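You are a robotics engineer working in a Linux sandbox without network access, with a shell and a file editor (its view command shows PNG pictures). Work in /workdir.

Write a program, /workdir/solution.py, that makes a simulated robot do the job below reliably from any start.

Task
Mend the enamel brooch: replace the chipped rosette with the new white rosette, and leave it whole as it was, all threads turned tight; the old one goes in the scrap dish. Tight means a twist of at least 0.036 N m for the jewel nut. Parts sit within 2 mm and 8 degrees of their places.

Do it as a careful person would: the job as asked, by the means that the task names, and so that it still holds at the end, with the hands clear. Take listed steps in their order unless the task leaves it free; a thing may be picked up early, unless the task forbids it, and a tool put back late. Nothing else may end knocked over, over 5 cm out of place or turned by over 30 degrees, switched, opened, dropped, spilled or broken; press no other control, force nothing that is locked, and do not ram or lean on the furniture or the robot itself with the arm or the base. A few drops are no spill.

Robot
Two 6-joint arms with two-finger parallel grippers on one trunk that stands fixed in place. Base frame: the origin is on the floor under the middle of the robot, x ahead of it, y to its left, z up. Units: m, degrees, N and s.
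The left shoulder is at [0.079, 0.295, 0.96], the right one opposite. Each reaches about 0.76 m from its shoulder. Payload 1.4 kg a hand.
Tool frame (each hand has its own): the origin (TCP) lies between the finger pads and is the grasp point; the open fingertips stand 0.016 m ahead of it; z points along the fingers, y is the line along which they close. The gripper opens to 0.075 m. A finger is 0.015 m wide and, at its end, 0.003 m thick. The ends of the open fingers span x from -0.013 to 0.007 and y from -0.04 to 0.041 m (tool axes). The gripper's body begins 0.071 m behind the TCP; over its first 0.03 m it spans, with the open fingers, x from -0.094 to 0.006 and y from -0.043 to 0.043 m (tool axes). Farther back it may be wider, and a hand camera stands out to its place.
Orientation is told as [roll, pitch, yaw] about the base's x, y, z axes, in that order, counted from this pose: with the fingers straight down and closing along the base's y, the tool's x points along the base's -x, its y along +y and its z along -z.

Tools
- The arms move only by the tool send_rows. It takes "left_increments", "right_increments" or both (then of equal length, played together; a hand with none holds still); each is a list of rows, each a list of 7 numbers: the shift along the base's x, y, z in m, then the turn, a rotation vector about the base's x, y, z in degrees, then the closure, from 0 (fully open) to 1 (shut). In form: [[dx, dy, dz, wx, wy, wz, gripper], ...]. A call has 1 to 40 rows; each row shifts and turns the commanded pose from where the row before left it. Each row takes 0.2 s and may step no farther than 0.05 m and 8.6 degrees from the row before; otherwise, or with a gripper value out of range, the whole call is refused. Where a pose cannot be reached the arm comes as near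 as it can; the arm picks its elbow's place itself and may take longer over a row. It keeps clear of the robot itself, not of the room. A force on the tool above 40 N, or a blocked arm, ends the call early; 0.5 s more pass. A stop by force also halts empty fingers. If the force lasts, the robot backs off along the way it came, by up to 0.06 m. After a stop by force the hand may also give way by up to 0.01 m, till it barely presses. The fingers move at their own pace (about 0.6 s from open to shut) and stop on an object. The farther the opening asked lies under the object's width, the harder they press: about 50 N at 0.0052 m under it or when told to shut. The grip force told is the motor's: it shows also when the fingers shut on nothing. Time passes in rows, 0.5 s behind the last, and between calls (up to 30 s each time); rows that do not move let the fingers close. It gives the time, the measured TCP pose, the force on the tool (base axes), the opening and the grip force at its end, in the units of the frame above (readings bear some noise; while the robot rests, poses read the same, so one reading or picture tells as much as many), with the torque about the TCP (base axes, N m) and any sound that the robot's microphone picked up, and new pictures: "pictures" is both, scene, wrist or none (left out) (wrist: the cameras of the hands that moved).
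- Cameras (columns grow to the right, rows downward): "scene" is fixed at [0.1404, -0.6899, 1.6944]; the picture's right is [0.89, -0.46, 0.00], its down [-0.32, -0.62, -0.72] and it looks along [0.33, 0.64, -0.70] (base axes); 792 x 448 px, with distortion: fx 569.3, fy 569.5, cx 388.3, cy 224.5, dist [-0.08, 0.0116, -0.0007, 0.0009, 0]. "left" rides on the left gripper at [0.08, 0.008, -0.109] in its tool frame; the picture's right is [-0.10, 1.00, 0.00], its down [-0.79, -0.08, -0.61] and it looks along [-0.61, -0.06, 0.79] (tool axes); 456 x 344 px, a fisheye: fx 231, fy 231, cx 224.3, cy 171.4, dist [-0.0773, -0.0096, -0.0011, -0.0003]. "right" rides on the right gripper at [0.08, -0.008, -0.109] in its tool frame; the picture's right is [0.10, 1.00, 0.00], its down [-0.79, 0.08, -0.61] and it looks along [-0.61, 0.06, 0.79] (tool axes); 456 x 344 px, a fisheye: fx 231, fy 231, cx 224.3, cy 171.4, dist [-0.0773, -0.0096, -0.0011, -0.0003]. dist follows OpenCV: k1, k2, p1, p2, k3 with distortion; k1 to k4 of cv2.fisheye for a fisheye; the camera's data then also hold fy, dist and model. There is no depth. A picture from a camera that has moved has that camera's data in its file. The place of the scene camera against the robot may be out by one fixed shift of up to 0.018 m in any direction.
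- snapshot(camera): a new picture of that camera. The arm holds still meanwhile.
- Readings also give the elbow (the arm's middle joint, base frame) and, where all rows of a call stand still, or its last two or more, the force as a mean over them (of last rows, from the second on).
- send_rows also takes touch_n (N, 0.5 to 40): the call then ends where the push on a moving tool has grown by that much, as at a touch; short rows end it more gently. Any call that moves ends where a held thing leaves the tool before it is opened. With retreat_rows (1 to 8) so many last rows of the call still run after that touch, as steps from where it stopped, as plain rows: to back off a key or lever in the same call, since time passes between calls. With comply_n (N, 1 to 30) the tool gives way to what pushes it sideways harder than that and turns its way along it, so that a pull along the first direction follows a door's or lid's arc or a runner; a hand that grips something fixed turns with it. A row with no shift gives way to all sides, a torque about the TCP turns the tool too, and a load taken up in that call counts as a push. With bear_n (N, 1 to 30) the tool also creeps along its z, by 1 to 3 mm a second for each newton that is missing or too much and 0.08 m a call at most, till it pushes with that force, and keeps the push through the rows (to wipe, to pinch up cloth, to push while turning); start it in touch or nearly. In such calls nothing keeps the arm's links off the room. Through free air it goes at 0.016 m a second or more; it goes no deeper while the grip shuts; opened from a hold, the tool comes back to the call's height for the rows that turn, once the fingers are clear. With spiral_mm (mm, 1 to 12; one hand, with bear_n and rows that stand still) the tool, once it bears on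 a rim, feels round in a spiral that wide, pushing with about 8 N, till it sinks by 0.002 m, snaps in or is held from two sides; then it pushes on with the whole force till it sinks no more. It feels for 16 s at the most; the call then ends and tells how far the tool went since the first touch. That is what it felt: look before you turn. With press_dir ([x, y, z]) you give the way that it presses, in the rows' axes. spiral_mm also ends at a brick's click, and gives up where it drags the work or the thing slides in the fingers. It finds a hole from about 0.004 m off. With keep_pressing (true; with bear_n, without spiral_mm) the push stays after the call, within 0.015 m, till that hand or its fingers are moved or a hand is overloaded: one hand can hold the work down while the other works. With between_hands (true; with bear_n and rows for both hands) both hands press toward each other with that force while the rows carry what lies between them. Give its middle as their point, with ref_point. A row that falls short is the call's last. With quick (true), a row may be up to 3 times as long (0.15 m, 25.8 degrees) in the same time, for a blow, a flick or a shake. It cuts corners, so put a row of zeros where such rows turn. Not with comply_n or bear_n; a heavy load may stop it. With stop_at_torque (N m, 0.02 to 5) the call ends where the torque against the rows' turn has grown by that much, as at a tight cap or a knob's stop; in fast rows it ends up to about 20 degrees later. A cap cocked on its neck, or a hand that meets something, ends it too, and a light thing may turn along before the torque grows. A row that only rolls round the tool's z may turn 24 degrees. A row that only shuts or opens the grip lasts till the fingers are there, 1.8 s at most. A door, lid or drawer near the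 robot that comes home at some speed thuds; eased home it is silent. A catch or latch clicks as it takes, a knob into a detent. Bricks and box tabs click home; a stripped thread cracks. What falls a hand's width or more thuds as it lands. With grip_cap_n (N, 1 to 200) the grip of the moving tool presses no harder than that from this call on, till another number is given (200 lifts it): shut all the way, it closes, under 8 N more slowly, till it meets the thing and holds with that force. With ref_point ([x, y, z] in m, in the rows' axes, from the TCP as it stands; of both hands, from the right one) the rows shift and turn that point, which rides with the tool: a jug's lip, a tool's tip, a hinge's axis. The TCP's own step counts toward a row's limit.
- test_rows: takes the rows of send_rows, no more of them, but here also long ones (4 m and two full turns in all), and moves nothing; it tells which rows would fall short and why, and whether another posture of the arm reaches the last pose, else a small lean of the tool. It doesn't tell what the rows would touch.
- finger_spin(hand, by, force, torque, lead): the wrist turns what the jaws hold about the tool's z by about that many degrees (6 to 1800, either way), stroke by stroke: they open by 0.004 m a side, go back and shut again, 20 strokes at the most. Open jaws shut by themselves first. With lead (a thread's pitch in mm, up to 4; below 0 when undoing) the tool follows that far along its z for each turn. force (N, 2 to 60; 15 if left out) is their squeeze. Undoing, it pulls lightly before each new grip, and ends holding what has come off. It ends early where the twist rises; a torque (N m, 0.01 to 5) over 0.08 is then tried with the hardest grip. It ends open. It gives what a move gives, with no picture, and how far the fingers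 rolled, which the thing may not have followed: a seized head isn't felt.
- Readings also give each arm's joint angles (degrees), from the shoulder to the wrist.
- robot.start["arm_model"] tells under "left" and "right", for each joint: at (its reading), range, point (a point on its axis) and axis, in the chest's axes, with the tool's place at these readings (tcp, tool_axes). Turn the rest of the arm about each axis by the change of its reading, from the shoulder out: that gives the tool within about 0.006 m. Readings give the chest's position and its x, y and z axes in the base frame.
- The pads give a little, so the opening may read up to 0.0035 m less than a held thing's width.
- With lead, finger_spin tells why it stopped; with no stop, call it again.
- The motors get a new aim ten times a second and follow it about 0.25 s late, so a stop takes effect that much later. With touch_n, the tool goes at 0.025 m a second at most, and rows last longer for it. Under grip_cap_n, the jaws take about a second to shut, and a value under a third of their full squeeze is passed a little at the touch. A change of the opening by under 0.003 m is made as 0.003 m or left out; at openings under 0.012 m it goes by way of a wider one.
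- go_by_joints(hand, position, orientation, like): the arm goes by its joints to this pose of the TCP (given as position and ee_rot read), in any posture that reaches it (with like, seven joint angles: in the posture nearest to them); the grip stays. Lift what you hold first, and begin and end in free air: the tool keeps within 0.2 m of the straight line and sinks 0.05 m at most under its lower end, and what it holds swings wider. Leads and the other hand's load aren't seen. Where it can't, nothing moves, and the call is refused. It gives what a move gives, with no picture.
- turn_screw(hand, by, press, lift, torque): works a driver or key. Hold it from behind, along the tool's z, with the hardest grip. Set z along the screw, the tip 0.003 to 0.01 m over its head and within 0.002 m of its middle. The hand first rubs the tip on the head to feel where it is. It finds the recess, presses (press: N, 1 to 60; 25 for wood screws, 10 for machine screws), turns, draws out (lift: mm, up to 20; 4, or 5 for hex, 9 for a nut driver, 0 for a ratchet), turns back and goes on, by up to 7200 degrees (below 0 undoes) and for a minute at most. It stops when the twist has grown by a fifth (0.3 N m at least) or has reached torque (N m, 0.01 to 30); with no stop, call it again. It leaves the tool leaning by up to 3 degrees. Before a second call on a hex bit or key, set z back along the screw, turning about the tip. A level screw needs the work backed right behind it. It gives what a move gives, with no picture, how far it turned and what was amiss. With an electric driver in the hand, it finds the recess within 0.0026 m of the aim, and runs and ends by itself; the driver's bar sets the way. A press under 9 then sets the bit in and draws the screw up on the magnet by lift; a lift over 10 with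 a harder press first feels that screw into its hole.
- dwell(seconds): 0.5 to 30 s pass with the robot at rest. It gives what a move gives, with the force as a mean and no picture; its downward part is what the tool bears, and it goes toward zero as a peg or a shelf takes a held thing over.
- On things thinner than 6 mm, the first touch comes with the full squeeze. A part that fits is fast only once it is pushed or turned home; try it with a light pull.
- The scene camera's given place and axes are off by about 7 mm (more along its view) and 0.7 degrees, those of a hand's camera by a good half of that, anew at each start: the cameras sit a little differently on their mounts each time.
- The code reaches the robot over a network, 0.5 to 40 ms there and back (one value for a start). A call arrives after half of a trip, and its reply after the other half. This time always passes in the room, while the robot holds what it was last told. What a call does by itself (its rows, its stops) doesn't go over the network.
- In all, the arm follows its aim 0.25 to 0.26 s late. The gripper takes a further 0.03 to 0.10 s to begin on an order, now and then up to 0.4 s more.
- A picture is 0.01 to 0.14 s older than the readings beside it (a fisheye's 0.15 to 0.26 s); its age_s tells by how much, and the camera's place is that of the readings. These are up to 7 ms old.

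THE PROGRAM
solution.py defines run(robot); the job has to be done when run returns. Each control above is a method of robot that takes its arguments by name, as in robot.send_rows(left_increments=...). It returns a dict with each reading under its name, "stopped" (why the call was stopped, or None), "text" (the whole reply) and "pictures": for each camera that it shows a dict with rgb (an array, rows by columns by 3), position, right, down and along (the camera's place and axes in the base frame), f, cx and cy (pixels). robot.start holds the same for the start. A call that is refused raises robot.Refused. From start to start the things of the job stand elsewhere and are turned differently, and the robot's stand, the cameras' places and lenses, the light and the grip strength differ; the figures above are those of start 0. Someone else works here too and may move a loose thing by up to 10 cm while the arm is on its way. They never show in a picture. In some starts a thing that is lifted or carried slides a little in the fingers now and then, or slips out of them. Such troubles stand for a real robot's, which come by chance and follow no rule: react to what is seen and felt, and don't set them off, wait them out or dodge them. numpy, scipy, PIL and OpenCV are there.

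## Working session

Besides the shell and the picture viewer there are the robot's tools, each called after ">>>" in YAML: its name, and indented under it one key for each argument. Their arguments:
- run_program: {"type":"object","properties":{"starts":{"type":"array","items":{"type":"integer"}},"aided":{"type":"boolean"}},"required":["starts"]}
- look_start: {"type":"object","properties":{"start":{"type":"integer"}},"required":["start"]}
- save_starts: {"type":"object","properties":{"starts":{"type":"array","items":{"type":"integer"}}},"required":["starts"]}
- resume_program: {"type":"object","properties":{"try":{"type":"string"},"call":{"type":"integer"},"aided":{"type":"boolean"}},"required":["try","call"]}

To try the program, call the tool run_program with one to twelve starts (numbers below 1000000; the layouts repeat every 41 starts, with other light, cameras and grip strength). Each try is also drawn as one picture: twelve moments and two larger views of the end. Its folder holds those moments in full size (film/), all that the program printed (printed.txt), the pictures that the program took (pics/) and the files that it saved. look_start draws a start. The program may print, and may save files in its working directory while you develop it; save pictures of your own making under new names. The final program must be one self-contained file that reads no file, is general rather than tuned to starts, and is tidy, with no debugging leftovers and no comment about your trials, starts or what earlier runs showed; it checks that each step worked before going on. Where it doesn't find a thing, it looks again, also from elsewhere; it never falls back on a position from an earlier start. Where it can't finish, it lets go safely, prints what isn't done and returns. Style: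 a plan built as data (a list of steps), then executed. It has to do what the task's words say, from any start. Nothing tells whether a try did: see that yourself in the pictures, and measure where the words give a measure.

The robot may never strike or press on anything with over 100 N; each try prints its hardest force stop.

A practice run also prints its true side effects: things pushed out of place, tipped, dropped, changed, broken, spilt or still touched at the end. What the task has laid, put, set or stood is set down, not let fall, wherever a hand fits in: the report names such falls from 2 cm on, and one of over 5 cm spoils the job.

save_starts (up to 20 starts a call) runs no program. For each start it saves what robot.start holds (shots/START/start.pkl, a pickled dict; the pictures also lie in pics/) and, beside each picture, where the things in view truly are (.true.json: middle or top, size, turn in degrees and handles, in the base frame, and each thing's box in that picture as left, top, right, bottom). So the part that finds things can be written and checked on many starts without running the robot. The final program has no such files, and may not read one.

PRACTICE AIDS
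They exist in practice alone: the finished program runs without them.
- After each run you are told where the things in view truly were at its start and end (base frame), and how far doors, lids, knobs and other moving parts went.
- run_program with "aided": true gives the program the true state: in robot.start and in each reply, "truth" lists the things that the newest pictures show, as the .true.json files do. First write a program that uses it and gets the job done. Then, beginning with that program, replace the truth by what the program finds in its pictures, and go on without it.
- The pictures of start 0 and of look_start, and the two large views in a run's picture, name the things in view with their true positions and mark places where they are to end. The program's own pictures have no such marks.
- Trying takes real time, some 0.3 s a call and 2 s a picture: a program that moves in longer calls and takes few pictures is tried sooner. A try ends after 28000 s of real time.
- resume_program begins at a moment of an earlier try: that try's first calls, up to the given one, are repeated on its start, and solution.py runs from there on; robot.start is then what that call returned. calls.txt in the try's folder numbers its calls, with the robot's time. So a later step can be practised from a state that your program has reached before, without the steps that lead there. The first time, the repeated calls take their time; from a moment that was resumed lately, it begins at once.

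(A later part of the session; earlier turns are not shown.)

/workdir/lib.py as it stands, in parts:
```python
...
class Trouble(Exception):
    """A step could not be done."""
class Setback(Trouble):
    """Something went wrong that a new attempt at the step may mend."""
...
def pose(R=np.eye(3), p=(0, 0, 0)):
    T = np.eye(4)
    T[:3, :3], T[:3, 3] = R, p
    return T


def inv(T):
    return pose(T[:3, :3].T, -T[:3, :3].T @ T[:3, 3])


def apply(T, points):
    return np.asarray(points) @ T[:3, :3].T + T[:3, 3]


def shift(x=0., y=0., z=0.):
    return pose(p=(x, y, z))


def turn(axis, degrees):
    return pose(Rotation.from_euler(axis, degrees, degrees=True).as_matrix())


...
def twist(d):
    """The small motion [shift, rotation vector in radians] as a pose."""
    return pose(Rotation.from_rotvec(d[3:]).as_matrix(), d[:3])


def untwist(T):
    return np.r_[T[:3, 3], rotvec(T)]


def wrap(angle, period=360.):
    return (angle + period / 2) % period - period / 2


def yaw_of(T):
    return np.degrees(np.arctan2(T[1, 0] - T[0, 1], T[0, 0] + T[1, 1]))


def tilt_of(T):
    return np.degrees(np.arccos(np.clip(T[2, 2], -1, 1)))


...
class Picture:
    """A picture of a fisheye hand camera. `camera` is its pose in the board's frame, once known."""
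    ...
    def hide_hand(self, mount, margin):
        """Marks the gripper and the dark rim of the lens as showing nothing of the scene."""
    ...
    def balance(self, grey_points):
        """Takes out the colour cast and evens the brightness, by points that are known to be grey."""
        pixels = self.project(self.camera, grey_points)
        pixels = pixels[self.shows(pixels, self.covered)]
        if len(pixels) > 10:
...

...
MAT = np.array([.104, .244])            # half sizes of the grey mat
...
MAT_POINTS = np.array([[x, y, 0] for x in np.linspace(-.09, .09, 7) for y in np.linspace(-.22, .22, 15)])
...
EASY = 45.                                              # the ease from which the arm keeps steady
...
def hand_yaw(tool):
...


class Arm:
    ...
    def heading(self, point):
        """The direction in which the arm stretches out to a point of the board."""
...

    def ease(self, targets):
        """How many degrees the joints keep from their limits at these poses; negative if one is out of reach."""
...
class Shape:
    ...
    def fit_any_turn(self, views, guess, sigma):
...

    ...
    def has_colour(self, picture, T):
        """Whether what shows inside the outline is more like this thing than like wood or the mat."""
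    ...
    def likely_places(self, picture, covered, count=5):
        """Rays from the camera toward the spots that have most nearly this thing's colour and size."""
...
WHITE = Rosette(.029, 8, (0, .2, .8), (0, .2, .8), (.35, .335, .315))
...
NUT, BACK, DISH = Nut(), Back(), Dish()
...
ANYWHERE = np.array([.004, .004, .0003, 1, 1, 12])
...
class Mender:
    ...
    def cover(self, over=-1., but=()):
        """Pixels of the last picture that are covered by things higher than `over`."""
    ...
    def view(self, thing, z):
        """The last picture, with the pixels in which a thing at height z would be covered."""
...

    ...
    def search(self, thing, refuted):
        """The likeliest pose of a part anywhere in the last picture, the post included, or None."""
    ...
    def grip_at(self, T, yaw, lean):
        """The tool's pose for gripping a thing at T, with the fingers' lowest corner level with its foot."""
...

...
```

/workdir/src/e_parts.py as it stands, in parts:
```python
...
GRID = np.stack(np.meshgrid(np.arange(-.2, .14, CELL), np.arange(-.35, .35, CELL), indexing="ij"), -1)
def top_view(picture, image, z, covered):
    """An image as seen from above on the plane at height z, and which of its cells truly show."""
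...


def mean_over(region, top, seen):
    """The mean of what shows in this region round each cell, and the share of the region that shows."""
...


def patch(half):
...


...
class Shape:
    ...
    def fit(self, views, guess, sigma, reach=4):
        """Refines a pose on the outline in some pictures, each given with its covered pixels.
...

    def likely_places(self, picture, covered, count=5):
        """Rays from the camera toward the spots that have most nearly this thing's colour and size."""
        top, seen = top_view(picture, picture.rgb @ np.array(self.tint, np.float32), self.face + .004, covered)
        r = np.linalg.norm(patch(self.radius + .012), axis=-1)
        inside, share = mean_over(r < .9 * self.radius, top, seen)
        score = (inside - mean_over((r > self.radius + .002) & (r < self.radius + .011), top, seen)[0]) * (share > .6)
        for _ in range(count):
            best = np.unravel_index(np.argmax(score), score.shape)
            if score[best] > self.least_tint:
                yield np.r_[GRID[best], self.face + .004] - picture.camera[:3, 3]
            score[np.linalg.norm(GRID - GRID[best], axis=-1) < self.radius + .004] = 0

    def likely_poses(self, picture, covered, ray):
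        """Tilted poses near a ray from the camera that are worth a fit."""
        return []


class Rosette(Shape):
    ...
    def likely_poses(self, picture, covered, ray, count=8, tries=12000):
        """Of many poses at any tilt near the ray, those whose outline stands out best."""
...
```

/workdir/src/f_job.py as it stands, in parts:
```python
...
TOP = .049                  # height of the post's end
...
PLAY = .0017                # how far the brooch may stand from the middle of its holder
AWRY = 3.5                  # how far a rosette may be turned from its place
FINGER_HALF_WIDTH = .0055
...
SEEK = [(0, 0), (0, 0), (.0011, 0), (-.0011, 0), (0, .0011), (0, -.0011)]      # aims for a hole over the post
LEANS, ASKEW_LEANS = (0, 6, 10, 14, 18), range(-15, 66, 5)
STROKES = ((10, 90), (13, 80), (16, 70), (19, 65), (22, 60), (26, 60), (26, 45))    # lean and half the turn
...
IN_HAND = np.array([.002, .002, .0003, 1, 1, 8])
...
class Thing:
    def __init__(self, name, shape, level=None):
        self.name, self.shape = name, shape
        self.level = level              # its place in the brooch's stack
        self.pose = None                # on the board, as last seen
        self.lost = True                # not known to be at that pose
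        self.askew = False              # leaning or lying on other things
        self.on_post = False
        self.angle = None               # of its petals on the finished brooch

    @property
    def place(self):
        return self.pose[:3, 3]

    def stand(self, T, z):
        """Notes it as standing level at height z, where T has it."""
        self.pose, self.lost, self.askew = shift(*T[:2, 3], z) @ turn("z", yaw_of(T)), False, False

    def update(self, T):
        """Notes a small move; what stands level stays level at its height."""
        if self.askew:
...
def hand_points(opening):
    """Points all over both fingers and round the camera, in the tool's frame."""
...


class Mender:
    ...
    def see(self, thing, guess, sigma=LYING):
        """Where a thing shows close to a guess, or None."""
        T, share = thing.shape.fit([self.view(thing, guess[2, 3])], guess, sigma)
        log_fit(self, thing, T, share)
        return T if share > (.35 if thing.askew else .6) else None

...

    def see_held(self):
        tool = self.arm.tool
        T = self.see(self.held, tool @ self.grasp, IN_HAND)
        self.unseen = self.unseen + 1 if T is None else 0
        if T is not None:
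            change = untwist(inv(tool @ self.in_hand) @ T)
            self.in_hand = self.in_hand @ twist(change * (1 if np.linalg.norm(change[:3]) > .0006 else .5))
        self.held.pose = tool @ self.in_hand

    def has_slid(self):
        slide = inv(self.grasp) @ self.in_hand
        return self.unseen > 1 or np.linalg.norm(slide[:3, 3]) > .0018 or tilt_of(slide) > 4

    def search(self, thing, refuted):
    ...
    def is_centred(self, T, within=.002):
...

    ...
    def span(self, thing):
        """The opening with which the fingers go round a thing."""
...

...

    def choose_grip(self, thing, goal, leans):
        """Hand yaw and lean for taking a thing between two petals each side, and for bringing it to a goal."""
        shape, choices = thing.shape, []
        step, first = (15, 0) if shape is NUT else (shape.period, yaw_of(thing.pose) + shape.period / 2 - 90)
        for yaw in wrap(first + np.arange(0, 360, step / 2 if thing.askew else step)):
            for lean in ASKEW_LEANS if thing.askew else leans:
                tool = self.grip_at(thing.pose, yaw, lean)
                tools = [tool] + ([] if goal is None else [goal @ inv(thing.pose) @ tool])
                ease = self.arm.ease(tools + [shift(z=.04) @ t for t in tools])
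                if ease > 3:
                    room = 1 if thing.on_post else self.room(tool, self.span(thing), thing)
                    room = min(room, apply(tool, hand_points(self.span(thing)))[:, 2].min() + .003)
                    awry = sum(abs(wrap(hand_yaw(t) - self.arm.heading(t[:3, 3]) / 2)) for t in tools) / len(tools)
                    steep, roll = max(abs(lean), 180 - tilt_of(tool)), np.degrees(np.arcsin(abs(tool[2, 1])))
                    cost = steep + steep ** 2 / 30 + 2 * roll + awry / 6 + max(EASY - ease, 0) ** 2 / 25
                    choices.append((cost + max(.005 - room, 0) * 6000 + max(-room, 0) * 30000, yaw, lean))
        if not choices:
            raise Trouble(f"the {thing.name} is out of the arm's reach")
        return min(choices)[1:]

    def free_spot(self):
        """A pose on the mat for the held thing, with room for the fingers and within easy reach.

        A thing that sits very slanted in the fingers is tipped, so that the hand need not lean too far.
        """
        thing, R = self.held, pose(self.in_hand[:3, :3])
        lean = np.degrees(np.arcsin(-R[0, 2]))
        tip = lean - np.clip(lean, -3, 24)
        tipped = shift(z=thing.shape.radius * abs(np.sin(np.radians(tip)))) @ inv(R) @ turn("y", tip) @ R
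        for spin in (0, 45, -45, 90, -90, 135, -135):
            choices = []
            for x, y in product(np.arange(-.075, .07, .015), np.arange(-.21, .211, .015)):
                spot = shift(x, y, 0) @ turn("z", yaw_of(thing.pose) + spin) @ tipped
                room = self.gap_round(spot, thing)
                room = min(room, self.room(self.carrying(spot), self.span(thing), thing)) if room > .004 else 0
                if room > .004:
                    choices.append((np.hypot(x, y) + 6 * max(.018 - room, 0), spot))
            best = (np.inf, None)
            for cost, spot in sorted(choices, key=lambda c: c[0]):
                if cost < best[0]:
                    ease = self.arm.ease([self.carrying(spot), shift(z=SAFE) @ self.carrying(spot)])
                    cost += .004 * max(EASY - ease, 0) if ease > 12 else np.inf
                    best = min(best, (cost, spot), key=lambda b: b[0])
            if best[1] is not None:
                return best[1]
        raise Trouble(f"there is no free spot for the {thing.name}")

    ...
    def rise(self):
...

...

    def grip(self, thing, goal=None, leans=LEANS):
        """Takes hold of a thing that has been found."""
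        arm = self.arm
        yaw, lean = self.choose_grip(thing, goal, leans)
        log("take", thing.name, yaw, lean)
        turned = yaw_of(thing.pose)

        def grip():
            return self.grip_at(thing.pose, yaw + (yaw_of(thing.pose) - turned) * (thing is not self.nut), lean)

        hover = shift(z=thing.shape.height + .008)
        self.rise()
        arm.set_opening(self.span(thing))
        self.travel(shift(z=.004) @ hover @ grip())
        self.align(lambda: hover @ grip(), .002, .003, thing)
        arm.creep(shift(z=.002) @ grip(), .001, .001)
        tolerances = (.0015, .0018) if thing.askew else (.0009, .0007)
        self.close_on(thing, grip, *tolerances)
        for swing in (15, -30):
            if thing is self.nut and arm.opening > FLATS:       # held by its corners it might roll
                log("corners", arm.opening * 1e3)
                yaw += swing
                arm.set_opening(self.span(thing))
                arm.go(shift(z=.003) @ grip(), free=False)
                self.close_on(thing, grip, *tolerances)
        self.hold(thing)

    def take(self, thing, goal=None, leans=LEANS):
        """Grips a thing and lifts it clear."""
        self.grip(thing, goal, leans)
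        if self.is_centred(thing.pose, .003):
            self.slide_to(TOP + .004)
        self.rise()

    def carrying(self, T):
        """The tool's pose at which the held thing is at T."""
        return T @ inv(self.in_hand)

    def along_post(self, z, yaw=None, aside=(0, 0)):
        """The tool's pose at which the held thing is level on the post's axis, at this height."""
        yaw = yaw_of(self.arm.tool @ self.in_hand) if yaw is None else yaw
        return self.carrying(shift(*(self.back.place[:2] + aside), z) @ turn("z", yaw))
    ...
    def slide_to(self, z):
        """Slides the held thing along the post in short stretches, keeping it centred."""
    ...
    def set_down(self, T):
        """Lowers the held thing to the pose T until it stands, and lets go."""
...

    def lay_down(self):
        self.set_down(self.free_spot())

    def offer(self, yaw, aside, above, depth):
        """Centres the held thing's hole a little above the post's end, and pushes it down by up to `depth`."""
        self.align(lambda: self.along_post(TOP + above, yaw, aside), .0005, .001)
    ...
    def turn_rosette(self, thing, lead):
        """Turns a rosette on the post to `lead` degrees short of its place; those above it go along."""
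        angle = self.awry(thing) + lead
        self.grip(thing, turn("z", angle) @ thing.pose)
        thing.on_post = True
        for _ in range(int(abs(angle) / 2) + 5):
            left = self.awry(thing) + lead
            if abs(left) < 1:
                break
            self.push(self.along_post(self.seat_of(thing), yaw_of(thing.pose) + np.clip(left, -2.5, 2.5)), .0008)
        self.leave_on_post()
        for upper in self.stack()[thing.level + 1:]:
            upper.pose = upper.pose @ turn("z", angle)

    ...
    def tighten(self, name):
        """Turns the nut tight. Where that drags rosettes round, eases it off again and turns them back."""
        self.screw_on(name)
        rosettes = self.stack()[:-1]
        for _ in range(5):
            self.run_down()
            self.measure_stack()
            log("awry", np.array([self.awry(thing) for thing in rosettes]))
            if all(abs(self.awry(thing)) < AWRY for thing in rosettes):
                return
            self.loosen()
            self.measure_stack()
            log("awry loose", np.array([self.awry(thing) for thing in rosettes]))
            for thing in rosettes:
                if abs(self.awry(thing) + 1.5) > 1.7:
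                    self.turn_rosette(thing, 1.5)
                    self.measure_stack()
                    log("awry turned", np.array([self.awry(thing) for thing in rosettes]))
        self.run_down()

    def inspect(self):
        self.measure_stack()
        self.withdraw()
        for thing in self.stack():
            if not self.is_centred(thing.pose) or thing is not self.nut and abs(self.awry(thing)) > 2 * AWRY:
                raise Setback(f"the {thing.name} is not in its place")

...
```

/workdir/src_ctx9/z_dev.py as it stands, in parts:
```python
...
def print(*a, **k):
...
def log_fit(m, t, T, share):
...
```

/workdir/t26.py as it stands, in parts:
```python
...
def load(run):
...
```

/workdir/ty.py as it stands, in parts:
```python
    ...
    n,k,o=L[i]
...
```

View /workdir/my/v256.png

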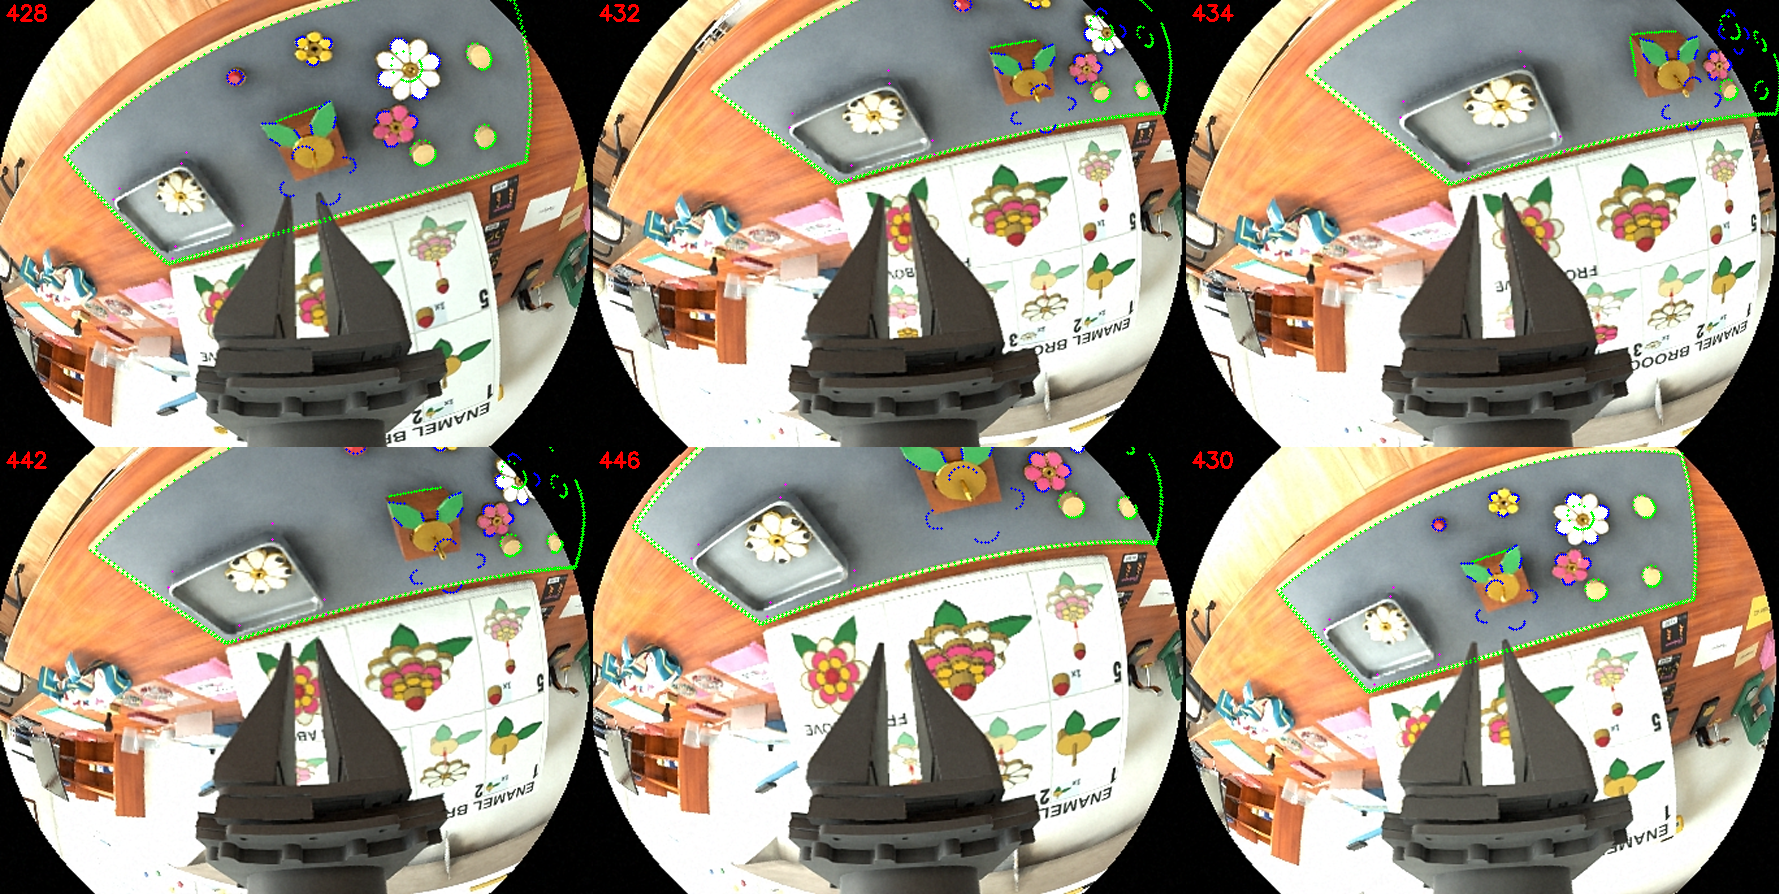

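```bash
cd /workdir; cat > t33.py <<'EOF'
from t26 import *
lib.log_fit=lambda *a:None
def setup(run,i,L,N,m):
    k=[k for n,a,k in N if a[0]=='look' and n==i]
    side=m.arm.side; o=L[i][2]
    k=k[0]
    class A: pass
    a=A(); a.mount=k['mount']; a.tool=k['camera']@inv(k['mount']); a.side=side; m.arm=a
    P=m.picture=Picture(o['pictures'][side],o[side+'_gripper_width']); P.hide_hand(k['mount'],4); P.camera=k['camera']
    for n,T in k['things'].items(): m.things[n].pose=T
    m.held=None
    P.covered=m.cover(); P.balance(MAT_POINTS); return P
if __name__=='__main__':
    run='040_start256'; m,L,N=load(run); t=m.things['chipped rosette']
    for i in (428,430,432,434,436,440,442,446):
        P=setup(run,i,L,N,m); eye=P.camera[:3,3]
        T,s=WHITE.fit_any_turn([m.view(t,.004)],shift(.007,-.141,.004),ANYWHERE)
        rays=list(WHITE.likely_places(P,m.cover(but=[t,m.dish])))
        print(i,T[:3,3]*1e3,round(yaw_of(T)),round(s,2),WHITE.has_colour(P,T),[((eye+r)[:2]*1e3).round() for r in rays])
EOF
python3 t33.py; for r in runs/04*_start* runs/039_start*; do echo $r $(sed -n '/===== scrap/,/===== thread/p' $r/dev.txt | grep "fit chipped" | awk '{for(i=1;i<=NF;i++) if($i=="share") printf "%.2f ", $(i+1)}'); done
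```

```text
runs/040_start164 0.89 0.83 0.86 0.82 0.82 0.76 0.79 0.74 0.76 0.74 0.78 0.80 0.63 0.56 0.67 0.86 0.84
runs/040_start176 0.94 0.83 0.83 0.81 0.79 0.83 0.85 0.74 0.72 0.73 0.72 0.78 0.83 0.89 0.94
runs/040_start181 0.92 0.90 0.88 0.85 0.86 0.82 0.80 0.82 0.84 0.88 0.71 0.93 0.95 0.92 0.86
runs/040_start188 0.92 0.89 0.82 0.75 0.72 0.78 0.79 0.69 0.76 0.75 0.66 0.68 0.65 0.65 0.45 0.64 0.68 0.76 0.85 0.87
runs/040_start195 0.93 0.86 0.89 0.88 0.90 0.81 0.83 0.83 0.81 0.83 0.76 0.85 0.83 0.93
runs/040_start202 0.88 0.89 0.85 0.83 0.89 0.90 0.86 0.83 0.86 0.86 0.70 0.77 0.77 0.81 0.79 0.59 0.90 0.85 0.90
runs/040_start203 0.88 0.89 0.89 0.85 0.76 0.83 0.83 0.74 0.81 0.82 0.78 0.84 0.80 0.59 0.86 0.88 0.94
runs/040_start205 0.88 0.86 0.79 0.79 0.83 0.85 0.80 0.78 0.78 0.81 0.80 0.78 0.54 0.53 0.74 0.85 0.84
runs/040_start215 0.93 0.81 0.86 0.78 0.79 0.76 0.93 0.93 0.93 0.83 0.86 0.74 0.79 0.78 0.81 0.85 0.79 0.81 0.74 0.62 0.60 0.60 0.90 0.88
runs/040_start218 0.89 0.86 0.88 0.82 0.81 0.83 0.86 0.76 0.83 0.74 0.77 0.70 0.87 0.89 0.87 0.90
runs/040_start229 0.90 0.85 0.81 0.76 0.76 0.78 0.73 0.74 0.76 0.62 0.62 0.55 0.59 0.73 0.82 0.86 0.85
runs/040_start256 0.88 0.76 0.74 0.64 0.58 0.58 0.70 0.57 0.55 0.64 0.56 0.27 0.62 0.00 0.60 0.34
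runs/039_start139 0.92 0.92 0.85 0.92 0.90 0.82 0.86 0.86 0.84 0.86 0.89 0.89 0.82 0.88 0.91 0.91 0.90
runs/039_start141 0.92 0.88 0.86 0.90 0.89 0.87 0.87 0.87 0.87 0.87 0.78 0.89 0.89 0.94 0.91
runs/039_start143 0.88 0.90 0.88 0.92 0.90 0.89 0.90 0.88 0.85 0.81 0.81 0.85 0.76 0.91 0.91 0.90 0.84
runs/039_start145 0.97 0.94 0.90 0.83 0.88 0.85 0.85 0.76 0.78 0.80 0.70 0.69 0.74 0.78 0.50 0.57 0.67 0.65 0.93
runs/039_start147 0.92 0.83 0.79 0.75 0.75 0.70 0.76 0.76 0.69 0.51 0.66 0.70 0.87 0.87 0.89 0.89
runs/039_start149 0.93 0.86 0.83 0.82 0.83 0.81 0.71 0.78 0.78 0.80 0.78 0.77 0.87 0.89 0.93
runs/039_start150 0.96 0.90 0.89 0.93 0.93 0.84 0.91 0.82 0.85 0.85 0.85 0.91 0.94 0.93
runs/039_start154 0.92 0.86 0.83 0.86 0.82 0.82 0.81 0.81 0.85 0.87 0.81 0.59 0.85 0.83 0.93
runs/039_start161 0.92 0.89 0.86 0.81 0.76 0.78 0.68 0.72 0.74 0.74 0.74 0.53 0.85 0.87 0.89
runs/039_start164 0.88 0.82 0.85 0.85 0.81 0.75 0.78 0.76 0.76 0.76 0.70 0.61 0.62 0.73 0.83 0.82
runs/039_start174 0.93 0.81 0.75 0.76 0.72 0.80 0.74 0.67 0.58 0.57 0.60 0.84 0.84
runs/039_start177 0.89 0.92 0.90 0.86 0.86 0.86 0.85 0.82 0.84 0.86 0.86 0.65 0.88 0.92 0.93Traceback (most recent call last):
  File "/workdir/t33.py", line 16, in <module>
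    P=setup(run,i,L,N,m); eye=P.camera[:3,3]
  File "/workdir/t33.py", line 9, in setup
    P=m.picture=Picture(o['pictures'][side],o[side+'_gripper_width']); P.hide_hand(k['mount'],4); P.camera=k['camera']
                                            ~^^^^^^^^^^^^^^^^^^^^^^^
KeyError: 'left_gripper_width'
```

```bash
cd /workdir; python3 - <<'EOF'
s=open('t33.py').read()
s=s.replace("o[side+'_gripper_width']","[x for _,_,x in L[:i+1] if isinstance(x,dict) and side+'_gripper_width' in x][-1][side+'_gripper_width']")
open('t33.py','w').write(s)
EOF
python3 t33.py
```

```text
428 [   7.3 -141.2    4. ] 21 0.67 True [array([ 134., -230.]), array([ 134., -162.]), array([134.,  30.]), array([134., 126.]), array([ 134., -196.])]
430 [   5.5 -137.9    4. ] 9 0.4 True [array([ 134., -232.]), array([134.,  18.]), array([ 134., -152.]), array([134., 126.]), array([ 134., -186.])]
432 [   7.6 -141.3    4. ] 21 0.74 True [array([ 134., -234.]), array([134., 124.]), array([134.,  -8.]), array([ 134., -176.]), array([134., -86.])]
434 [   7.6 -141.1    4. ] 21 0.76 True [array([134., 122.]), array([ 132., -190.]), array([ 134., -104.]), array([134.,  12.]), array([134., -34.])]
436 [   7.5 -141.6    4. ] 21 0.76 True [array([ 134., -232.]), array([134., -52.]), array([134., 124.]), array([ 132., -186.]), array([134.,  12.])]
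440 [   7.2 -141.4    4. ] 21 0.85 True [array([ 134., -228.]), array([ 134., -182.]), array([ 134., -106.]), array([134., 126.]), array([ 134., -140.])]
442 [   7.6 -141.2    4. ] -24 0.68 True [array([ 132., -232.]), array([134., 124.]), array([ 134., -100.]), array([ 130., -138.]), array([134., -20.])]
446 [   7.5 -141.     4. ] 21 0.79 True [array([ 134., -230.]), array([134., 124.]), array([ 134., -104.]), array([ 134., -180.]), array([134., -28.])]
```

```bash
cd /workdir; rm -rf src_ctx10; cp -r src src_ctx10; python3 - <<'EOF'
s=open('src/e_parts.py').read()
old=s[s.index("    def likely_places("):s.index("    def likely_poses(self, picture, covered, ray):")]
new='''    def likely_places(self, picture, covered):
        """Rays from the camera to the spots on and off the mat that have most nearly this thing's colour and size."""
        top, seen = top_view(picture, picture.rgb @ np.array(self.tint, np.float32), self.face + .004, covered)
        r = np.linalg.norm(patch(self.radius + .012), axis=-1)
        inside, share = mean_over(r < .9 * self.radius, top, seen)
        score = (inside - mean_over((r > self.radius + .002) & (r < self.radius + .011), top, seen)[0]) * (share > .6)
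        on_mat = (np.abs(GRID) < MAT).all(-1)
        for region in [on_mat] * 4 + [~on_mat] * 3:
            best = np.unravel_index(np.argmax(score * region), score.shape)
            if score[best] > self.least_tint:
                yield np.r_[GRID[best], self.face + .004] - picture.camera[:3, 3]
            score[np.linalg.norm(GRID - GRID[best], axis=-1) < self.radius + .004] = 0

'''
s=s.replace(old,new); open('src/e_parts.py','w').write(s)
s=open('src/f_job.py').read()
old=s[s.index("    def see_held(self):"):s.index("    def has_slid(self):")]
new='''    def see_held(self):
        """Updates how the held thing sits in the fingers. A faint match can only bear out how it sat."""
        thing, tool = self.held, self.arm.tool
        T, share = thing.shape.fit([self.view(thing, (tool @ self.grasp)[2, 3])], tool @ self.grasp, IN_HAND)
        log_fit(self, thing, T, share)
        change = untwist(inv(tool @ self.in_hand) @ T)
        way = np.linalg.norm(change[:3])
        if share > thing.least_share:
            self.in_hand = self.in_hand @ twist(change * (1 if way > .0006 else .5))
        self.unseen = 0 if share > thing.least_share or share > .3 and way < .0012 else self.unseen + 1
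        thing.pose = tool @ self.in_hand

'''
s=s.replace(old,new)
s=s.replace("return T if share > (.35 if thing.askew else .6) else None","return T if share > thing.least_share else None")
s=s.replace('''        return self.pose[:3, 3]

''','''        return self.pose[:3, 3]

    @property
    def least_share(self):
        """How much of its outline has to show for it to count as seen."""
        return .35 if self.askew else .6

''',1)
open('src/f_job.py','w').write(s)
EOF
./build.sh; python3 t33.py; sed -n '/===== thread_on pink/,$p' runs/040_start188/dev.txt | cut -c1-200 | head -40
```

```text
428 [   7.3 -141.2    4. ] 21 0.67 True [array([  16., -138.]), array([  54., -136.]), array([   0., -176.]), array([ -86., -214.]), array([ 134., -230.]), array([ 134., -162.]), array([134.,  30.])]
430 [   5.5 -137.9    4. ] 9 0.4 True [array([  52., -136.]), array([   0., -176.]), array([  16., -136.]), array([ -86., -216.]), array([ 134., -232.]), array([134.,  18.]), array([ 134., -152.])]
432 [   7.6 -141.3    4. ] 21 0.74 True [array([   4., -144.]), array([ -88., -216.]), array([  68., -134.]), array([   2., -178.]), array([ 134., -234.]), array([134., 124.]), array([134.,  -8.])]
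434 [   7.6 -141.1    4. ] 21 0.76 True [array([  14., -136.]), array([ 70., 106.]), array([70.,  6.]), array([ -88., -218.]), array([134., 122.]), array([ 132., -190.]), array([ 134., -104.])]
436 [   7.5 -141.6    4. ] 21 0.76 True [array([  18., -136.]), array([ -86., -216.]), array([   0., -176.]), array([ 78., 212.]), array([ 134., -232.]), array([134., -52.]), array([134., 124.])]
440 [   7.2 -141.4    4. ] 21 0.85 True [array([  52., -140.]), array([   0., -176.]), array([  16., -138.]), array([ -50., -216.]), array([ 134., -228.]), array([ 134., -182.]), array([ 134., -106.])]
442 [   7.6 -141.2    4. ] -24 0.68 True [array([   4., -136.]), array([ -88., -216.]), array([  68., -136.]), array([   2., -176.]), array([ 132., -232.]), array([134., 124.]), array([ 134., -100.])]
446 [   7.5 -141.     4. ] 21 0.79 True [array([   0., -176.]), array([  16., -136.]), array([  54., -134.]), array([ 74., 180.]), array([ 134., -230.]), array([134., 124.]), array([ 134., -104.])]
632 ===== thread_on pink rosette 
      jewel [-75 -33   6] y2 t0 | yellow [-75  31   3] y-91 t0 | pink [-60 -74   3] y-86 t0 | chipped [  19 -152    7] y-92 t0 | new [ 0  0 30] y-84 t0 | back [-11   0  32] y-91 t0 | board [0 0 7] y-9
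632      fit pink rosette [-60.18 -73.93  -0.03] yaw 34.2 tilt 0.1 share 1.000 
632 take pink rosette -25.81 18 
635 look True 1.00 tip [-57.9  -72.66  70.88] tilt 18.1 yaw -25.3 open 59.6 jump [ 0.18 -0.17  0.23] 
635      fit back [-0.38  0.33 26.98] yaw -0.6 tilt 0.1 share 1.000 
637 look True 1.00 tip [-58.66 -72.61  22.13] tilt 18.0 yaw -25.3 open 59.6 jump [ 0.52 -0.22  0.47] 
637      fit back [-1.05 -0.06 26.97] yaw -0.9 tilt 0.2 share 0.824 
637      fit pink rosette [-60.18 -73.93   0.  ] yaw 34.2 tilt 0.0 share 0.000 
Setback: the pink rosette is not where it was
637 RECOVER 
      jewel [-75 -33   6] y2 t0 | yellow [-75  31   3] y-91 t0 | pink [ 32 -52   3] y-90 t0 | chipped [  19 -152    7] y-92 t0 | new [ 0  0 30] y-84 t0 | back [-11   0  32] y-91 t0 | board [0 0 7] y-9
641      fit new rosette [-0.43  0.4  27.  ] yaw 5.8 tilt 0.2 share 1.000 
641      fit pink rosette [ 32.69 -52.53  -0.03] yaw 29.2 tilt 0.2 share 1.000 
643 look True 1.00 tip [-31.87 -80.72 109.23] tilt 19.8 yaw -14.1 open 59.6 jump [ 0.74 -2.31 -0.46] 
643      fit back [-0.05  0.61 26.99] yaw -0.3 tilt 0.1 share 1.000 
645 look True 1.00 tip [-29.41   3.39 110.64] tilt 10.2 yaw -9.7 open 59.6 jump [-0.57  0.38  0.3 ] 
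645      fit back [ 0.01  0.38 26.98] yaw -1.1 tilt 0.1 share 1.000 
645      fit pink rosette [ 32.95 -52.73  -0.31] yaw 29.6 tilt 0.7 share 1.000 
645 RECOVER 
      jewel [-75 -33   6] y2 t0 | yellow [-75  31   3] y-91 t0 | pink [ 32 -52   3] y-90 t0 | chipped [  19 -152    7] y-92 t0 | new [ 0  0 30] y-84 t0 | back [-11   0  32] y-91 t0 | board [0 0 7] y-9
648      fit new rosette [-0.44  0.35 27.  ] yaw 6.0 tilt 0.1 share 1.000 
Stopped, as the pink rosette is out of the arm's reach. Not done: put the pink rosette on the post; put the yellow rosette on the post; start the jewel nut on its thread; turn the jewel nut tight; che
real 966 cpu 17 calls 650
```

```bash
cd /workdir; cat > t34.py <<'EOF'
from t33 import *
import time
run='040_start256'; m,L,N=load(run); t=m.things['chipped rosette']; t.on_post=False
for i in (428,430,432,434,436,440,442,446):
    P=setup(run,i,L,N,m); t0=time.time()
    T=m.search(t,[])
    print(i,None if T is None else (T[:3,3]*1e3,round(tilt_of(T))),'%.1f'%(time.time()-t0))
m,L,N=load('040_start188')
for p in ((0,0),(-.06,-.074),(.032,-.052),(.06,0),(.08,-.05),(.08,-.15),(0,-.2),(.08,.1),(.08,.2)):
    print(p,[ round(m.arm.ease([T:=m.grip_at(shift(*p),m.arm.heading(np.r_[p,0]),l),shift(z=.04)@T])) for l in (10,14,18,22,26,30,34,38,42,46)])
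EOF
python3 t34.py
```

```text
428 (array([   9.3, -143.6,    1. ]), 2) 1.1
430 (array([87.3,  7.4, 35.6]), 49) 1.1
432 (array([  11.5, -143.2,    0. ]), 0) 1.0
434 (array([   9.3, -141.7,    2.1]), 0) 1.0
436 None 1.0
440 (array([ -56.6, -146.1,   57.3]), 32) 1.0
442 (array([  11.4, -143.6,    0. ]), 0) 1.0
446 None 1.0
(0, 0) [12, 31, 42, 52, 60, 67, 74, 80, 85, 90]
(-0.06, -0.074) [35, 46, 54, 62, 69, 76, 82, 87, 93, 98]
(0.032, -0.052) [-1, -1, -1, 21, 35, 46, 55, 62, 69, 75]
(0.06, 0) [-1, -1, -1, 9, 29, 41, 51, 59, 66, 72]
(0.08, -0.05) [-1, -1, -1, -1, -1, 11, 30, 41, 50, 58]
(0.08, -0.15) [-1, -1, -1, -1, -1, -1, -1, -1, 23, 36]
(0, -0.2) [-1, -1, -1, -1, -1, 6, 28, 40, 49, 57]
(0.08, 0.1) [-1, -1, -1, 11, 30, 42, 51, 59, 66, 72]
(0.08, 0.2) [-1, -1, -1, 16, 33, 44, 53, 61, 67, 73]
```

```bash
cd /workdir; python3 - <<'EOF'
s=open('src/f_job.py').read()
old=s[s.index("    def choose_grip("):s.index("    def free_spot(")]
new='''    def grips(self, thing, goal, leans, least_ease=3):
        """Cost, hand yaw and lean of the ways to take a thing, between two petals each side, and bring it to a goal."""
        shape = thing.shape
        step, first = (15, 0) if shape is NUT else (shape.period, yaw_of(thing.pose) + shape.period / 2 - 90)
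        yaws = wrap(first + np.arange(0, 360, step / 2 if thing.askew else step))
        for yaw, lean in product(yaws, ASKEW_LEANS if thing.askew else leans):
            tool = self.grip_at(thing.pose, yaw, lean)
            tools = [tool] + ([] if goal is None else [goal @ inv(thing.pose) @ tool])
            ease = self.arm.ease(tools + [shift(z=.04) @ t for t in tools])
            if ease > least_ease:
                room = 1 if thing.on_post else self.room(tool, self.span(thing), thing)
                room = min(room, apply(tool, hand_points(self.span(thing)))[:, 2].min() + .003)
                awry = sum(abs(wrap(hand_yaw(t) - self.arm.heading(t[:3, 3]) / 2)) for t in tools) / len(tools)
                steep, roll = max(abs(lean), 180 - tilt_of(tool)), np.degrees(np.arcsin(abs(tool[2, 1])))
                cost = steep + steep ** 2 / 30 + 2 * roll + awry / 6 + max(EASY - ease, 0) ** 2 / 25
                yield cost + max(.005 - room, 0) * 6000 + max(-room, 0) * 30000, yaw, lean

'''
s=s.replace(old,new)
s=s.replace('''        arm = self.arm
        yaw, lean = self.choose_grip(thing, goal, leans)
''','''        arm, choices = self.arm, list(self.grips(thing, goal, leans))
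        if not choices:
            raise Trouble(f"the {thing.name} is out of the arm's reach")
        _, yaw, lean = min(choices)
''')
old=s[s.index("    def take(self"):s.index("    def carrying(")]
new='''    def take(self, thing, goal=None, leans=LEANS):
        """Grips a thing and lifts it clear. One that lies too far off for such a grip is first fetched nearer."""
        awkward = not (thing.on_post or thing.askew or any(self.grips(thing, goal, leans, 15)))
        if awkward and np.linalg.norm(thing.place[:2] - thing.laid_at) > .01:
            self.grip(thing, None, FAR_LEANS)
            self.rise()
            self.lay_down()
            raise Setback(f"the {thing.name} had to be fetched nearer")
        self.grip(thing, goal, leans)
        if self.is_centred(thing.pose, .003):
            self.slide_to(TOP + .004)
        self.rise()

'''
s=s.replace(old,new)
s=s.replace('''    def lay_down(self):
        self.set_down(self.free_spot())
''','''    def lay_down(self):
        spot = self.free_spot()
        self.held.laid_at = spot[:2, 3]
        self.set_down(spot)
''')
s=s.replace('''        self.angle = None               # of its petals on the finished brooch
''','''        self.angle = None               # of its petals on the finished brooch
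        self.laid_at = np.ones(2)       # where the hand last laid it aside
''')
s=s.replace("LEANS, ASKEW_LEANS = (0, 6, 10, 14, 18), range(-15, 66, 5)","LEANS, FAR_LEANS, ASKEW_LEANS = (0, 6, 10, 14, 18), range(10, 51, 4), range(-15, 66, 5)")
open('src/f_job.py','w').write(s)
EOF
./build.sh; grep -n "take " runs/040_start*/dev.txt | awk '{print $1,$3,$(NF-1),$NF}' | sed 's/runs.//; s/.dev.txt//' | column -c 200; grep -n "awry" -A1 runs/040_start218/dev.txt | cut -c1-150 | grep -v "^--" | head -60
```

```text
1142:1182 awry [-1.85 -1.06  4.56] 
1143-      jewel [ 0  0 50] y8 t0 | yellow [ 0  0 41] y-95 t0 | pink [ 0  0 35] y-89 t0 | chipped [  22 -159    7] y-112 t0 | new [ 0  0 30] y-89 t0 |
1164:1199 awry loose [-2.33 -1.71  2.84] 
1165-      jewel [ 0 -1 50] y88 t0 | yellow [ 0 -1 41] y-92 t0 | pink [ 0 -1 35] y-87 t0 | chipped [  22 -159    7] y-112 t0 | new [ 0 -1 30] y-86 t0 
1203:1234 awry turned [-0.36 20.01 -3.59] 
1204-      jewel [ 0  0 50] y87 t0 | yellow [ 1  0 41] y-87 t0 | pink [ 0  0 35] y-110 t0 | chipped [  22 -158    7] y-112 t0 | new [ 0  0 30] y-89 t0
1243:1269 awry [-0.26 20.35 -0.94] 
1244-      jewel [ 0 -1 50] y1 t0 | yellow [ 0  0 41] y-87 t0 | pink [ 0  0 35] y-110 t0 | chipped [  22 -158    7] y-112 t0 | new [ 0 -1 30] y-89 t0 
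1268:1295 awry loose [-0.22 20.32 -1.87] 
1269-      jewel [ 0 -1 50] y83 t0 | yellow [ 0 -1 41] y-86 t0 | pink [ 0  0 35] y-109 t0 | chipped [  22 -159    7] y-112 t0 | new [ 0 -1 30] y-88 t0
1349:1368 awry turned [ -0.91  -2.08 -26.05] 
1350-      jewel [ 0  0 50] y82 t0 | yellow [ 1  1 41] y-65 t0 | pink [ 0  1 35] y-88 t0 | chipped [  22 -159    7] y-112 t0 | new [ 0  0 30] y-89 t0 
1432:1446 awry turned [ 2.15 18.09 -2.56] 
1433-      jewel [ 0  0 50] y81 t0 | yellow [ 0  0 41] y-88 t0 | pink [ 0  0 35] y-109 t0 | chipped [  22 -158    7] y-112 t0 | new [ 0 -1 30] y-93 t0
1469:1475 awry [ 2.86 19.96 -0.17] 
1470-      jewel [ 0 -1 50] y2 t0 | yellow [ 0 -1 41] y-90 t0 | pink [ 0  0 35] y-110 t0 | chipped [  22 -158    7] y-112 t0 | new [ 0 -1 30] y-93 t0 
1491:1491 awry loose [ 2.14 18.37 -1.98] 
1492-      jewel [ 0 -1 50] y84 t0 | yellow [ 0  0 41] y-87 t0 | pink [ 0  0 35] y-108 t0 | chipped [  22 -158    7] y-112 t0 | new [ 0 -1 30] y-91 t0
1528:1523 awry turned [-2.1  14.02 -4.56] 
1529-      jewel [ 0  0 50] y83 t0 | yellow [ 0  0 41] y-84 t0 | pink [ 0  1 35] y-104 t0 | chipped [  22 -158    7] y-112 t0 | new [ 0  0 30] y-88 t0
1593:1571 awry turned [-15.07  -0.88 -22.12] 
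1594-      jewel [ 0  0 50] y83 t0 | yellow [ 0  1 41] y-68 t0 | pink [-1  1 35] y-89 t0 | chipped [  22 -158    7] y-112 t0 | new [ 0  1 30] y-74 t0 
1662:1640 awry turned [-13.6    2.13  -1.53] 
1663-      jewel [ 0  0 50] y82 t0 | yellow [ 0  1 41] y-89 t0 | pink [ 0  1 35] y-93 t0 | chipped [  22 -158    7] y-112 t0 | new [ 0  1 30] y-77 t0 
1705:1676 awry [-12.83   3.33   0.51] 
1706-      jewel [ 0  0 50] y-1 t0 | yellow [ 0  0 41] y-90 t0 | pink [-1  0 35] y-93 t0 | chipped [  22 -158    7] y-112 t0 | new [ 0  0 30] y-77 t0 
1730:1696 awry loose [-13.91   1.3   -2.08] 
1731-      jewel [ 0  0 50] y80 t0 | yellow [ 0  0 41] y-87 t0 | pink [ 0  0 35] y-91 t0 | chipped [  22 -158    7] y-112 t0 | new [ 0  0 30] y-75 t0 
1782:1742 awry turned [-3.06 12.85  8.57] 
1783-      jewel [ 0  0 50] y78 t0 | yellow [ 1  1 41] y-100 t0 | pink [ 0  1 35] y-103 t0 | chipped [  22 -158    7] y-112 t0 | new [ 0  1 30] y-87 t
1856:1797 awry turned [-4.05 -2.61 -5.97] 
1857-      jewel [ 0 -1 50] y79 t0 | yellow [ 1  0 41] y-84 t0 | pink [ 0  0 35] y-88 t0 | chipped [  22 -158    7] y-112 t0 | new [ 0  0 30] y-86 t0 
1897:1836 awry turned [-2.55  9.74 -1.7 ] 
1898-      jewel [ 0  0 50] y78 t0 | yellow [ 1  0 41] y-90 t0 | pink [ 0  0 35] y-101 t0 | chipped [  22 -158    7] y-112 t0 | new [ 0  0 30] y-88 t0
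1940:1869 awry [-2.7  10.54 -0.44] 
1941-      jewel [ 0  0 50] y0 t0 | yellow [ 0 -1 41] y-90 t0 | pink [-1  0 35] y-101 t0 | chipped [  22 -158    7] y-112 t0 | new [ 0  0 30] y-88 t0 
1965:1895 awry loose [-2.1   9.86 -1.73] 
1966-      jewel [ 0  0 50] y83 t0 | yellow [ 0  0 41] y-86 t0 | pink [ 0  0 35] y-99 t0 | chipped [  22 -158    7] y-112 t0 | new [ 0  0 30] y-86 t0 
2024:1940 awry turned [ -2.72  -2.32 -15.08] 
2025-      jewel [ 0  0 50] y83 t0 | yellow [ 0  1 41] y-74 t0 | pink [ 0  1 35] y-87 t0 | chipped [  22 -158    7] y-112 t0 | new [ 0  1 30] y-86 t0 
2073:1988 awry turned [-0.59  3.55 -3.46] 
2074-      jewel [ 0  0 50] y82 t0 | yellow [ 1  1 41] y-88 t0 | pink [ 0  1 35] y-95 t0 | chipped [  22 -158    7] y-112 t0 | new [ 0  1 30] y-90 t0 bash: column: command not found
```

```bash
cd /workdir; sed -n 1164,1204p runs/040_start218/dev.txt | cut -c1-170; python3 ty.py 040_start218 1199 1234 "yellow,pink"
```

```text
1199 awry loose [-2.33 -1.71  2.84] 
      jewel [ 0 -1 50] y88 t0 | yellow [ 0 -1 41] y-92 t0 | pink [ 0 -1 35] y-87 t0 | chipped [  22 -159    7] y-112 t0 | new [ 0 -1 30] y-86 t0 | back [-11  -1  32] y-89
1199 take yellow rosette 28.42 18 
1202 look True 1.00 tip [-1.35 -1.15 70.13] tilt 17.8 yaw 28.0 open 45.4 jump [-0.15 -1.95  0.05] 
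1202      fit back [ 0.25  0.86 26.97] yaw 1.8 tilt 0.2 share 1.000 
1204 look True 1.00 tip [-1.41 -0.86 54.96] tilt 17.6 yaw 28.5 open 45.4 jump [ 0.5  -0.01  0.48] 
1204      fit back [ 0.13  1.13 26.97] yaw 2.5 tilt 0.2 share 0.941 
1204      fit yellow rosette [-0.86 -0.21 38.18] yaw 27.5 tilt 0.1 share 0.927 
1204      miss [ 0.56  0.66  0.04  0.24 -0.3  -0.93] 
1209 look True 0.99 tip [ 0.28 -0.48 44.06] tilt 17.5 yaw 27.4 open 45.4 jump [-0.89 -0.96 -0.52] 
1209      fit back [-0.03  1.35 26.96] yaw 2.9 tilt 0.3 share 0.882 
1209      fit yellow rosette [-1.02 -0.26 38.18] yaw 26.8 tilt 0.1 share 0.810 
1209      miss [-1.31  0.22 -2.66  0.34 -0.4  -0.51] 
1212 look True 1.00 tip [-0.96 -0.38 40.97] tilt 17.1 yaw 26.6 open 45.4 jump [ 0.1  -0.15  0.25] 
1212      fit back [ 0.05  1.14 26.97] yaw 2.6 tilt 0.2 share 0.939 
1212      fit yellow rosette [-1.05 -0.31 38.17] yaw 27.3 tilt 0.1 share 0.857 
1212      miss [-0.09  0.07  0.43  0.3  -0.85  0.74] 
1214 look True 1.00 tip [-1.17 -0.42 40.77] tilt 17.1 yaw 26.6 open 26.3 jump [ 0.22 -0.24  0.01] 
1214      fit back [ 0.18  1.73 26.97] yaw 1.7 tilt 0.3 share 0.853 
1214      fit yellow rosette [-0.44 -0.76 38.21] yaw 23.3 tilt 0.0 share 0.509 
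1218 look True 1.00 tip [-1.14 -0.15 40.91] tilt 17.1 yaw 28.9 open 26.3 jump [-0.26 -0.06  0.  ] 
1218      fit yellow rosette [-0.29 -0.39 38.37] yaw 25.4 tilt 0.1 share 0.648 in hand [ 0.15 -0.63  2.61] 
1218      fit back [ 0.25  1.86 26.97] yaw 2.2 tilt 0.3 share 0.879 
1222 look True 0.99 tip [-1.16 -0.74 41.09] tilt 17.2 yaw 31.1 open 26.3 jump [ 0.41 -0.34 -0.24] 
1222      fit yellow rosette [-0.39 -0.92 38.54] yaw 27.8 tilt 0.0 share 0.602 in hand [ 0.21 -0.55  2.61] 
1222      fit back [ 0.32  1.56 26.97] yaw 2.5 tilt 0.3 share 0.938 
1226 look True 0.99 tip [-1.09 -0.76 41.2 ] tilt 17.1 yaw 33.6 open 26.3 jump [-0.09 -0.45 -0.31] 
1226      fit yellow rosette [-0.33 -0.86 38.65] yaw 30.3 tilt 0.1 share 0.509 in hand [ 0.2 -0.5  2.6] 
1226      fit back [ 0.48  1.49 26.97] yaw 2.3 tilt 0.2 share 0.903 
1230 look True 1.00 tip [-1.01 -0.7  41.21] tilt 17.2 yaw 35.8 open 26.3 jump [ 0.08 -0.07 -0.1 ] 
1230      fit yellow rosette [-0.17 -0.88 38.66] yaw 32.1 tilt 0.2 share 0.509 in hand [ 0.2  -0.63  2.6 ] 
1230      fit back [ 0.54  1.64 26.97] yaw 2.4 tilt 0.2 share 0.879 
1234 look True 1.00 tip [-0.77  0.71 73.24] tilt 13.9 yaw 0.1 open 38.2 jump [ 0.95  1.28 -0.28] 
1234      fit back [ 0.59  0.91 26.97] yaw 1.0 tilt 0.2 share 1.000 
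1234      fit back [ 0.57  0.87 26.97] yaw 1.0 tilt 0.1 share 1.000 
1234      fit new rosette [ 0.21  0.06 26.99] yaw 0.7 tilt 0.1 share 1.000 
1234      fit pink rosette [-0.05  0.56 32.55] yaw 10.2 tilt 0.1 share 0.974 
1234      fit yellow rosette [ 0.07  0.29 38.19] yaw 33.9 tilt 0.2 share 0.949 
1234      fit jewel nut [-0.02  0.29 43.91] yaw 142.2 tilt 0.0 share 1.000 
1234 awry turned [-0.36 20.01 -3.59] 
      jewel [ 0  0 50] y87 t0 | yellow [ 1  0 41] y-87 t0 | pink [ 0  0 35] y-110 t0 | chipped [  22 -158    7] y-112 t0 | new [ 0  0 30] y-89 t0 | back [-11   0  32] y-9
1199 yellow [0, -1, 41] y-92 t0 | pink [0, -1, 35] y-87 t0
1213 yellow [1, 0, 41] y-95 t0 | pink [0, 0, 35] y-117 t0
1215 yellow [1, 0, 41] y-94 t0 | pink [0, 0, 35] y-116 t0
1216 yellow [1, 0, 41] y-93 t0 | pink [0, 0, 35] y-115 t0
1219 yellow [1, 0, 41] y-92 t0 | pink [0, 0, 35] y-114 t0
1220 yellow [1, 0, 41] y-91 t0 | pink [0, 0, 35] y-113 t0
1223 yellow [1, 0, 41] y-89 t0 | pink [0, 0, 35] y-112 t0
1224 yellow [1, 0, 41] y-88 t0 | pink [0, 0, 35] y-111 t0
1227 yellow [1, 0, 41] y-87 t0 | pink [0, 0, 35] y-110 t0
1228 yellow [1, 0, 41] y-86 t0 | pink [0, 0, 35] y-109 t0
1231 yellow [1, 0, 41] y-87 t0 | pink [0, 0, 35] y-110 t0
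```

```bash
cd /workdir; python3 - <<'EOF'
s=open('src/f_job.py').read()
s=s.replace('''    def grip(self, thing, goal=None, leans=LEANS):
        """Takes hold of a thing that has been found."""''','''    def grip(self, thing, goal=None, leans=LEANS, higher=0.):
        """Takes hold of a thing that has been found."""''')
s=s.replace('''            return self.grip_at(thing.pose, yaw + (yaw_of(thing.pose) - turned) * (thing is not self.nut), lean)
''','''            spin = (yaw_of(thing.pose) - turned) * (thing is not self.nut)
            return shift(z=higher) @ self.grip_at(thing.pose, yaw + spin, lean)
''')
s=s.replace('''        self.grip(thing, turn("z", angle) @ thing.pose)
''','''        self.grip(thing, turn("z", angle) @ thing.pose, higher=.0012)       # clear of the petals below
''')
s=s.replace("AWRY = 3.5 ","AWRY = 4.5 ")
s=s.replace("if abs(self.awry(thing) + 1.5) > 1.7:","if abs(self.awry(thing) + 1.5) > 2.5:")
s=s.replace("abs(self.awry(thing)) > 2 * AWRY:","abs(self.awry(thing)) > 1.6 * AWRY:")
open('src/f_job.py','w').write(s)
EOF
./build.sh; python3 -c "
for s in (259,270,277,284,285,287,297,300): print(s,s%41)"
```

```text
259 13
270 24
277 31
284 38
285 39
287 0
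297 10
300 13
```

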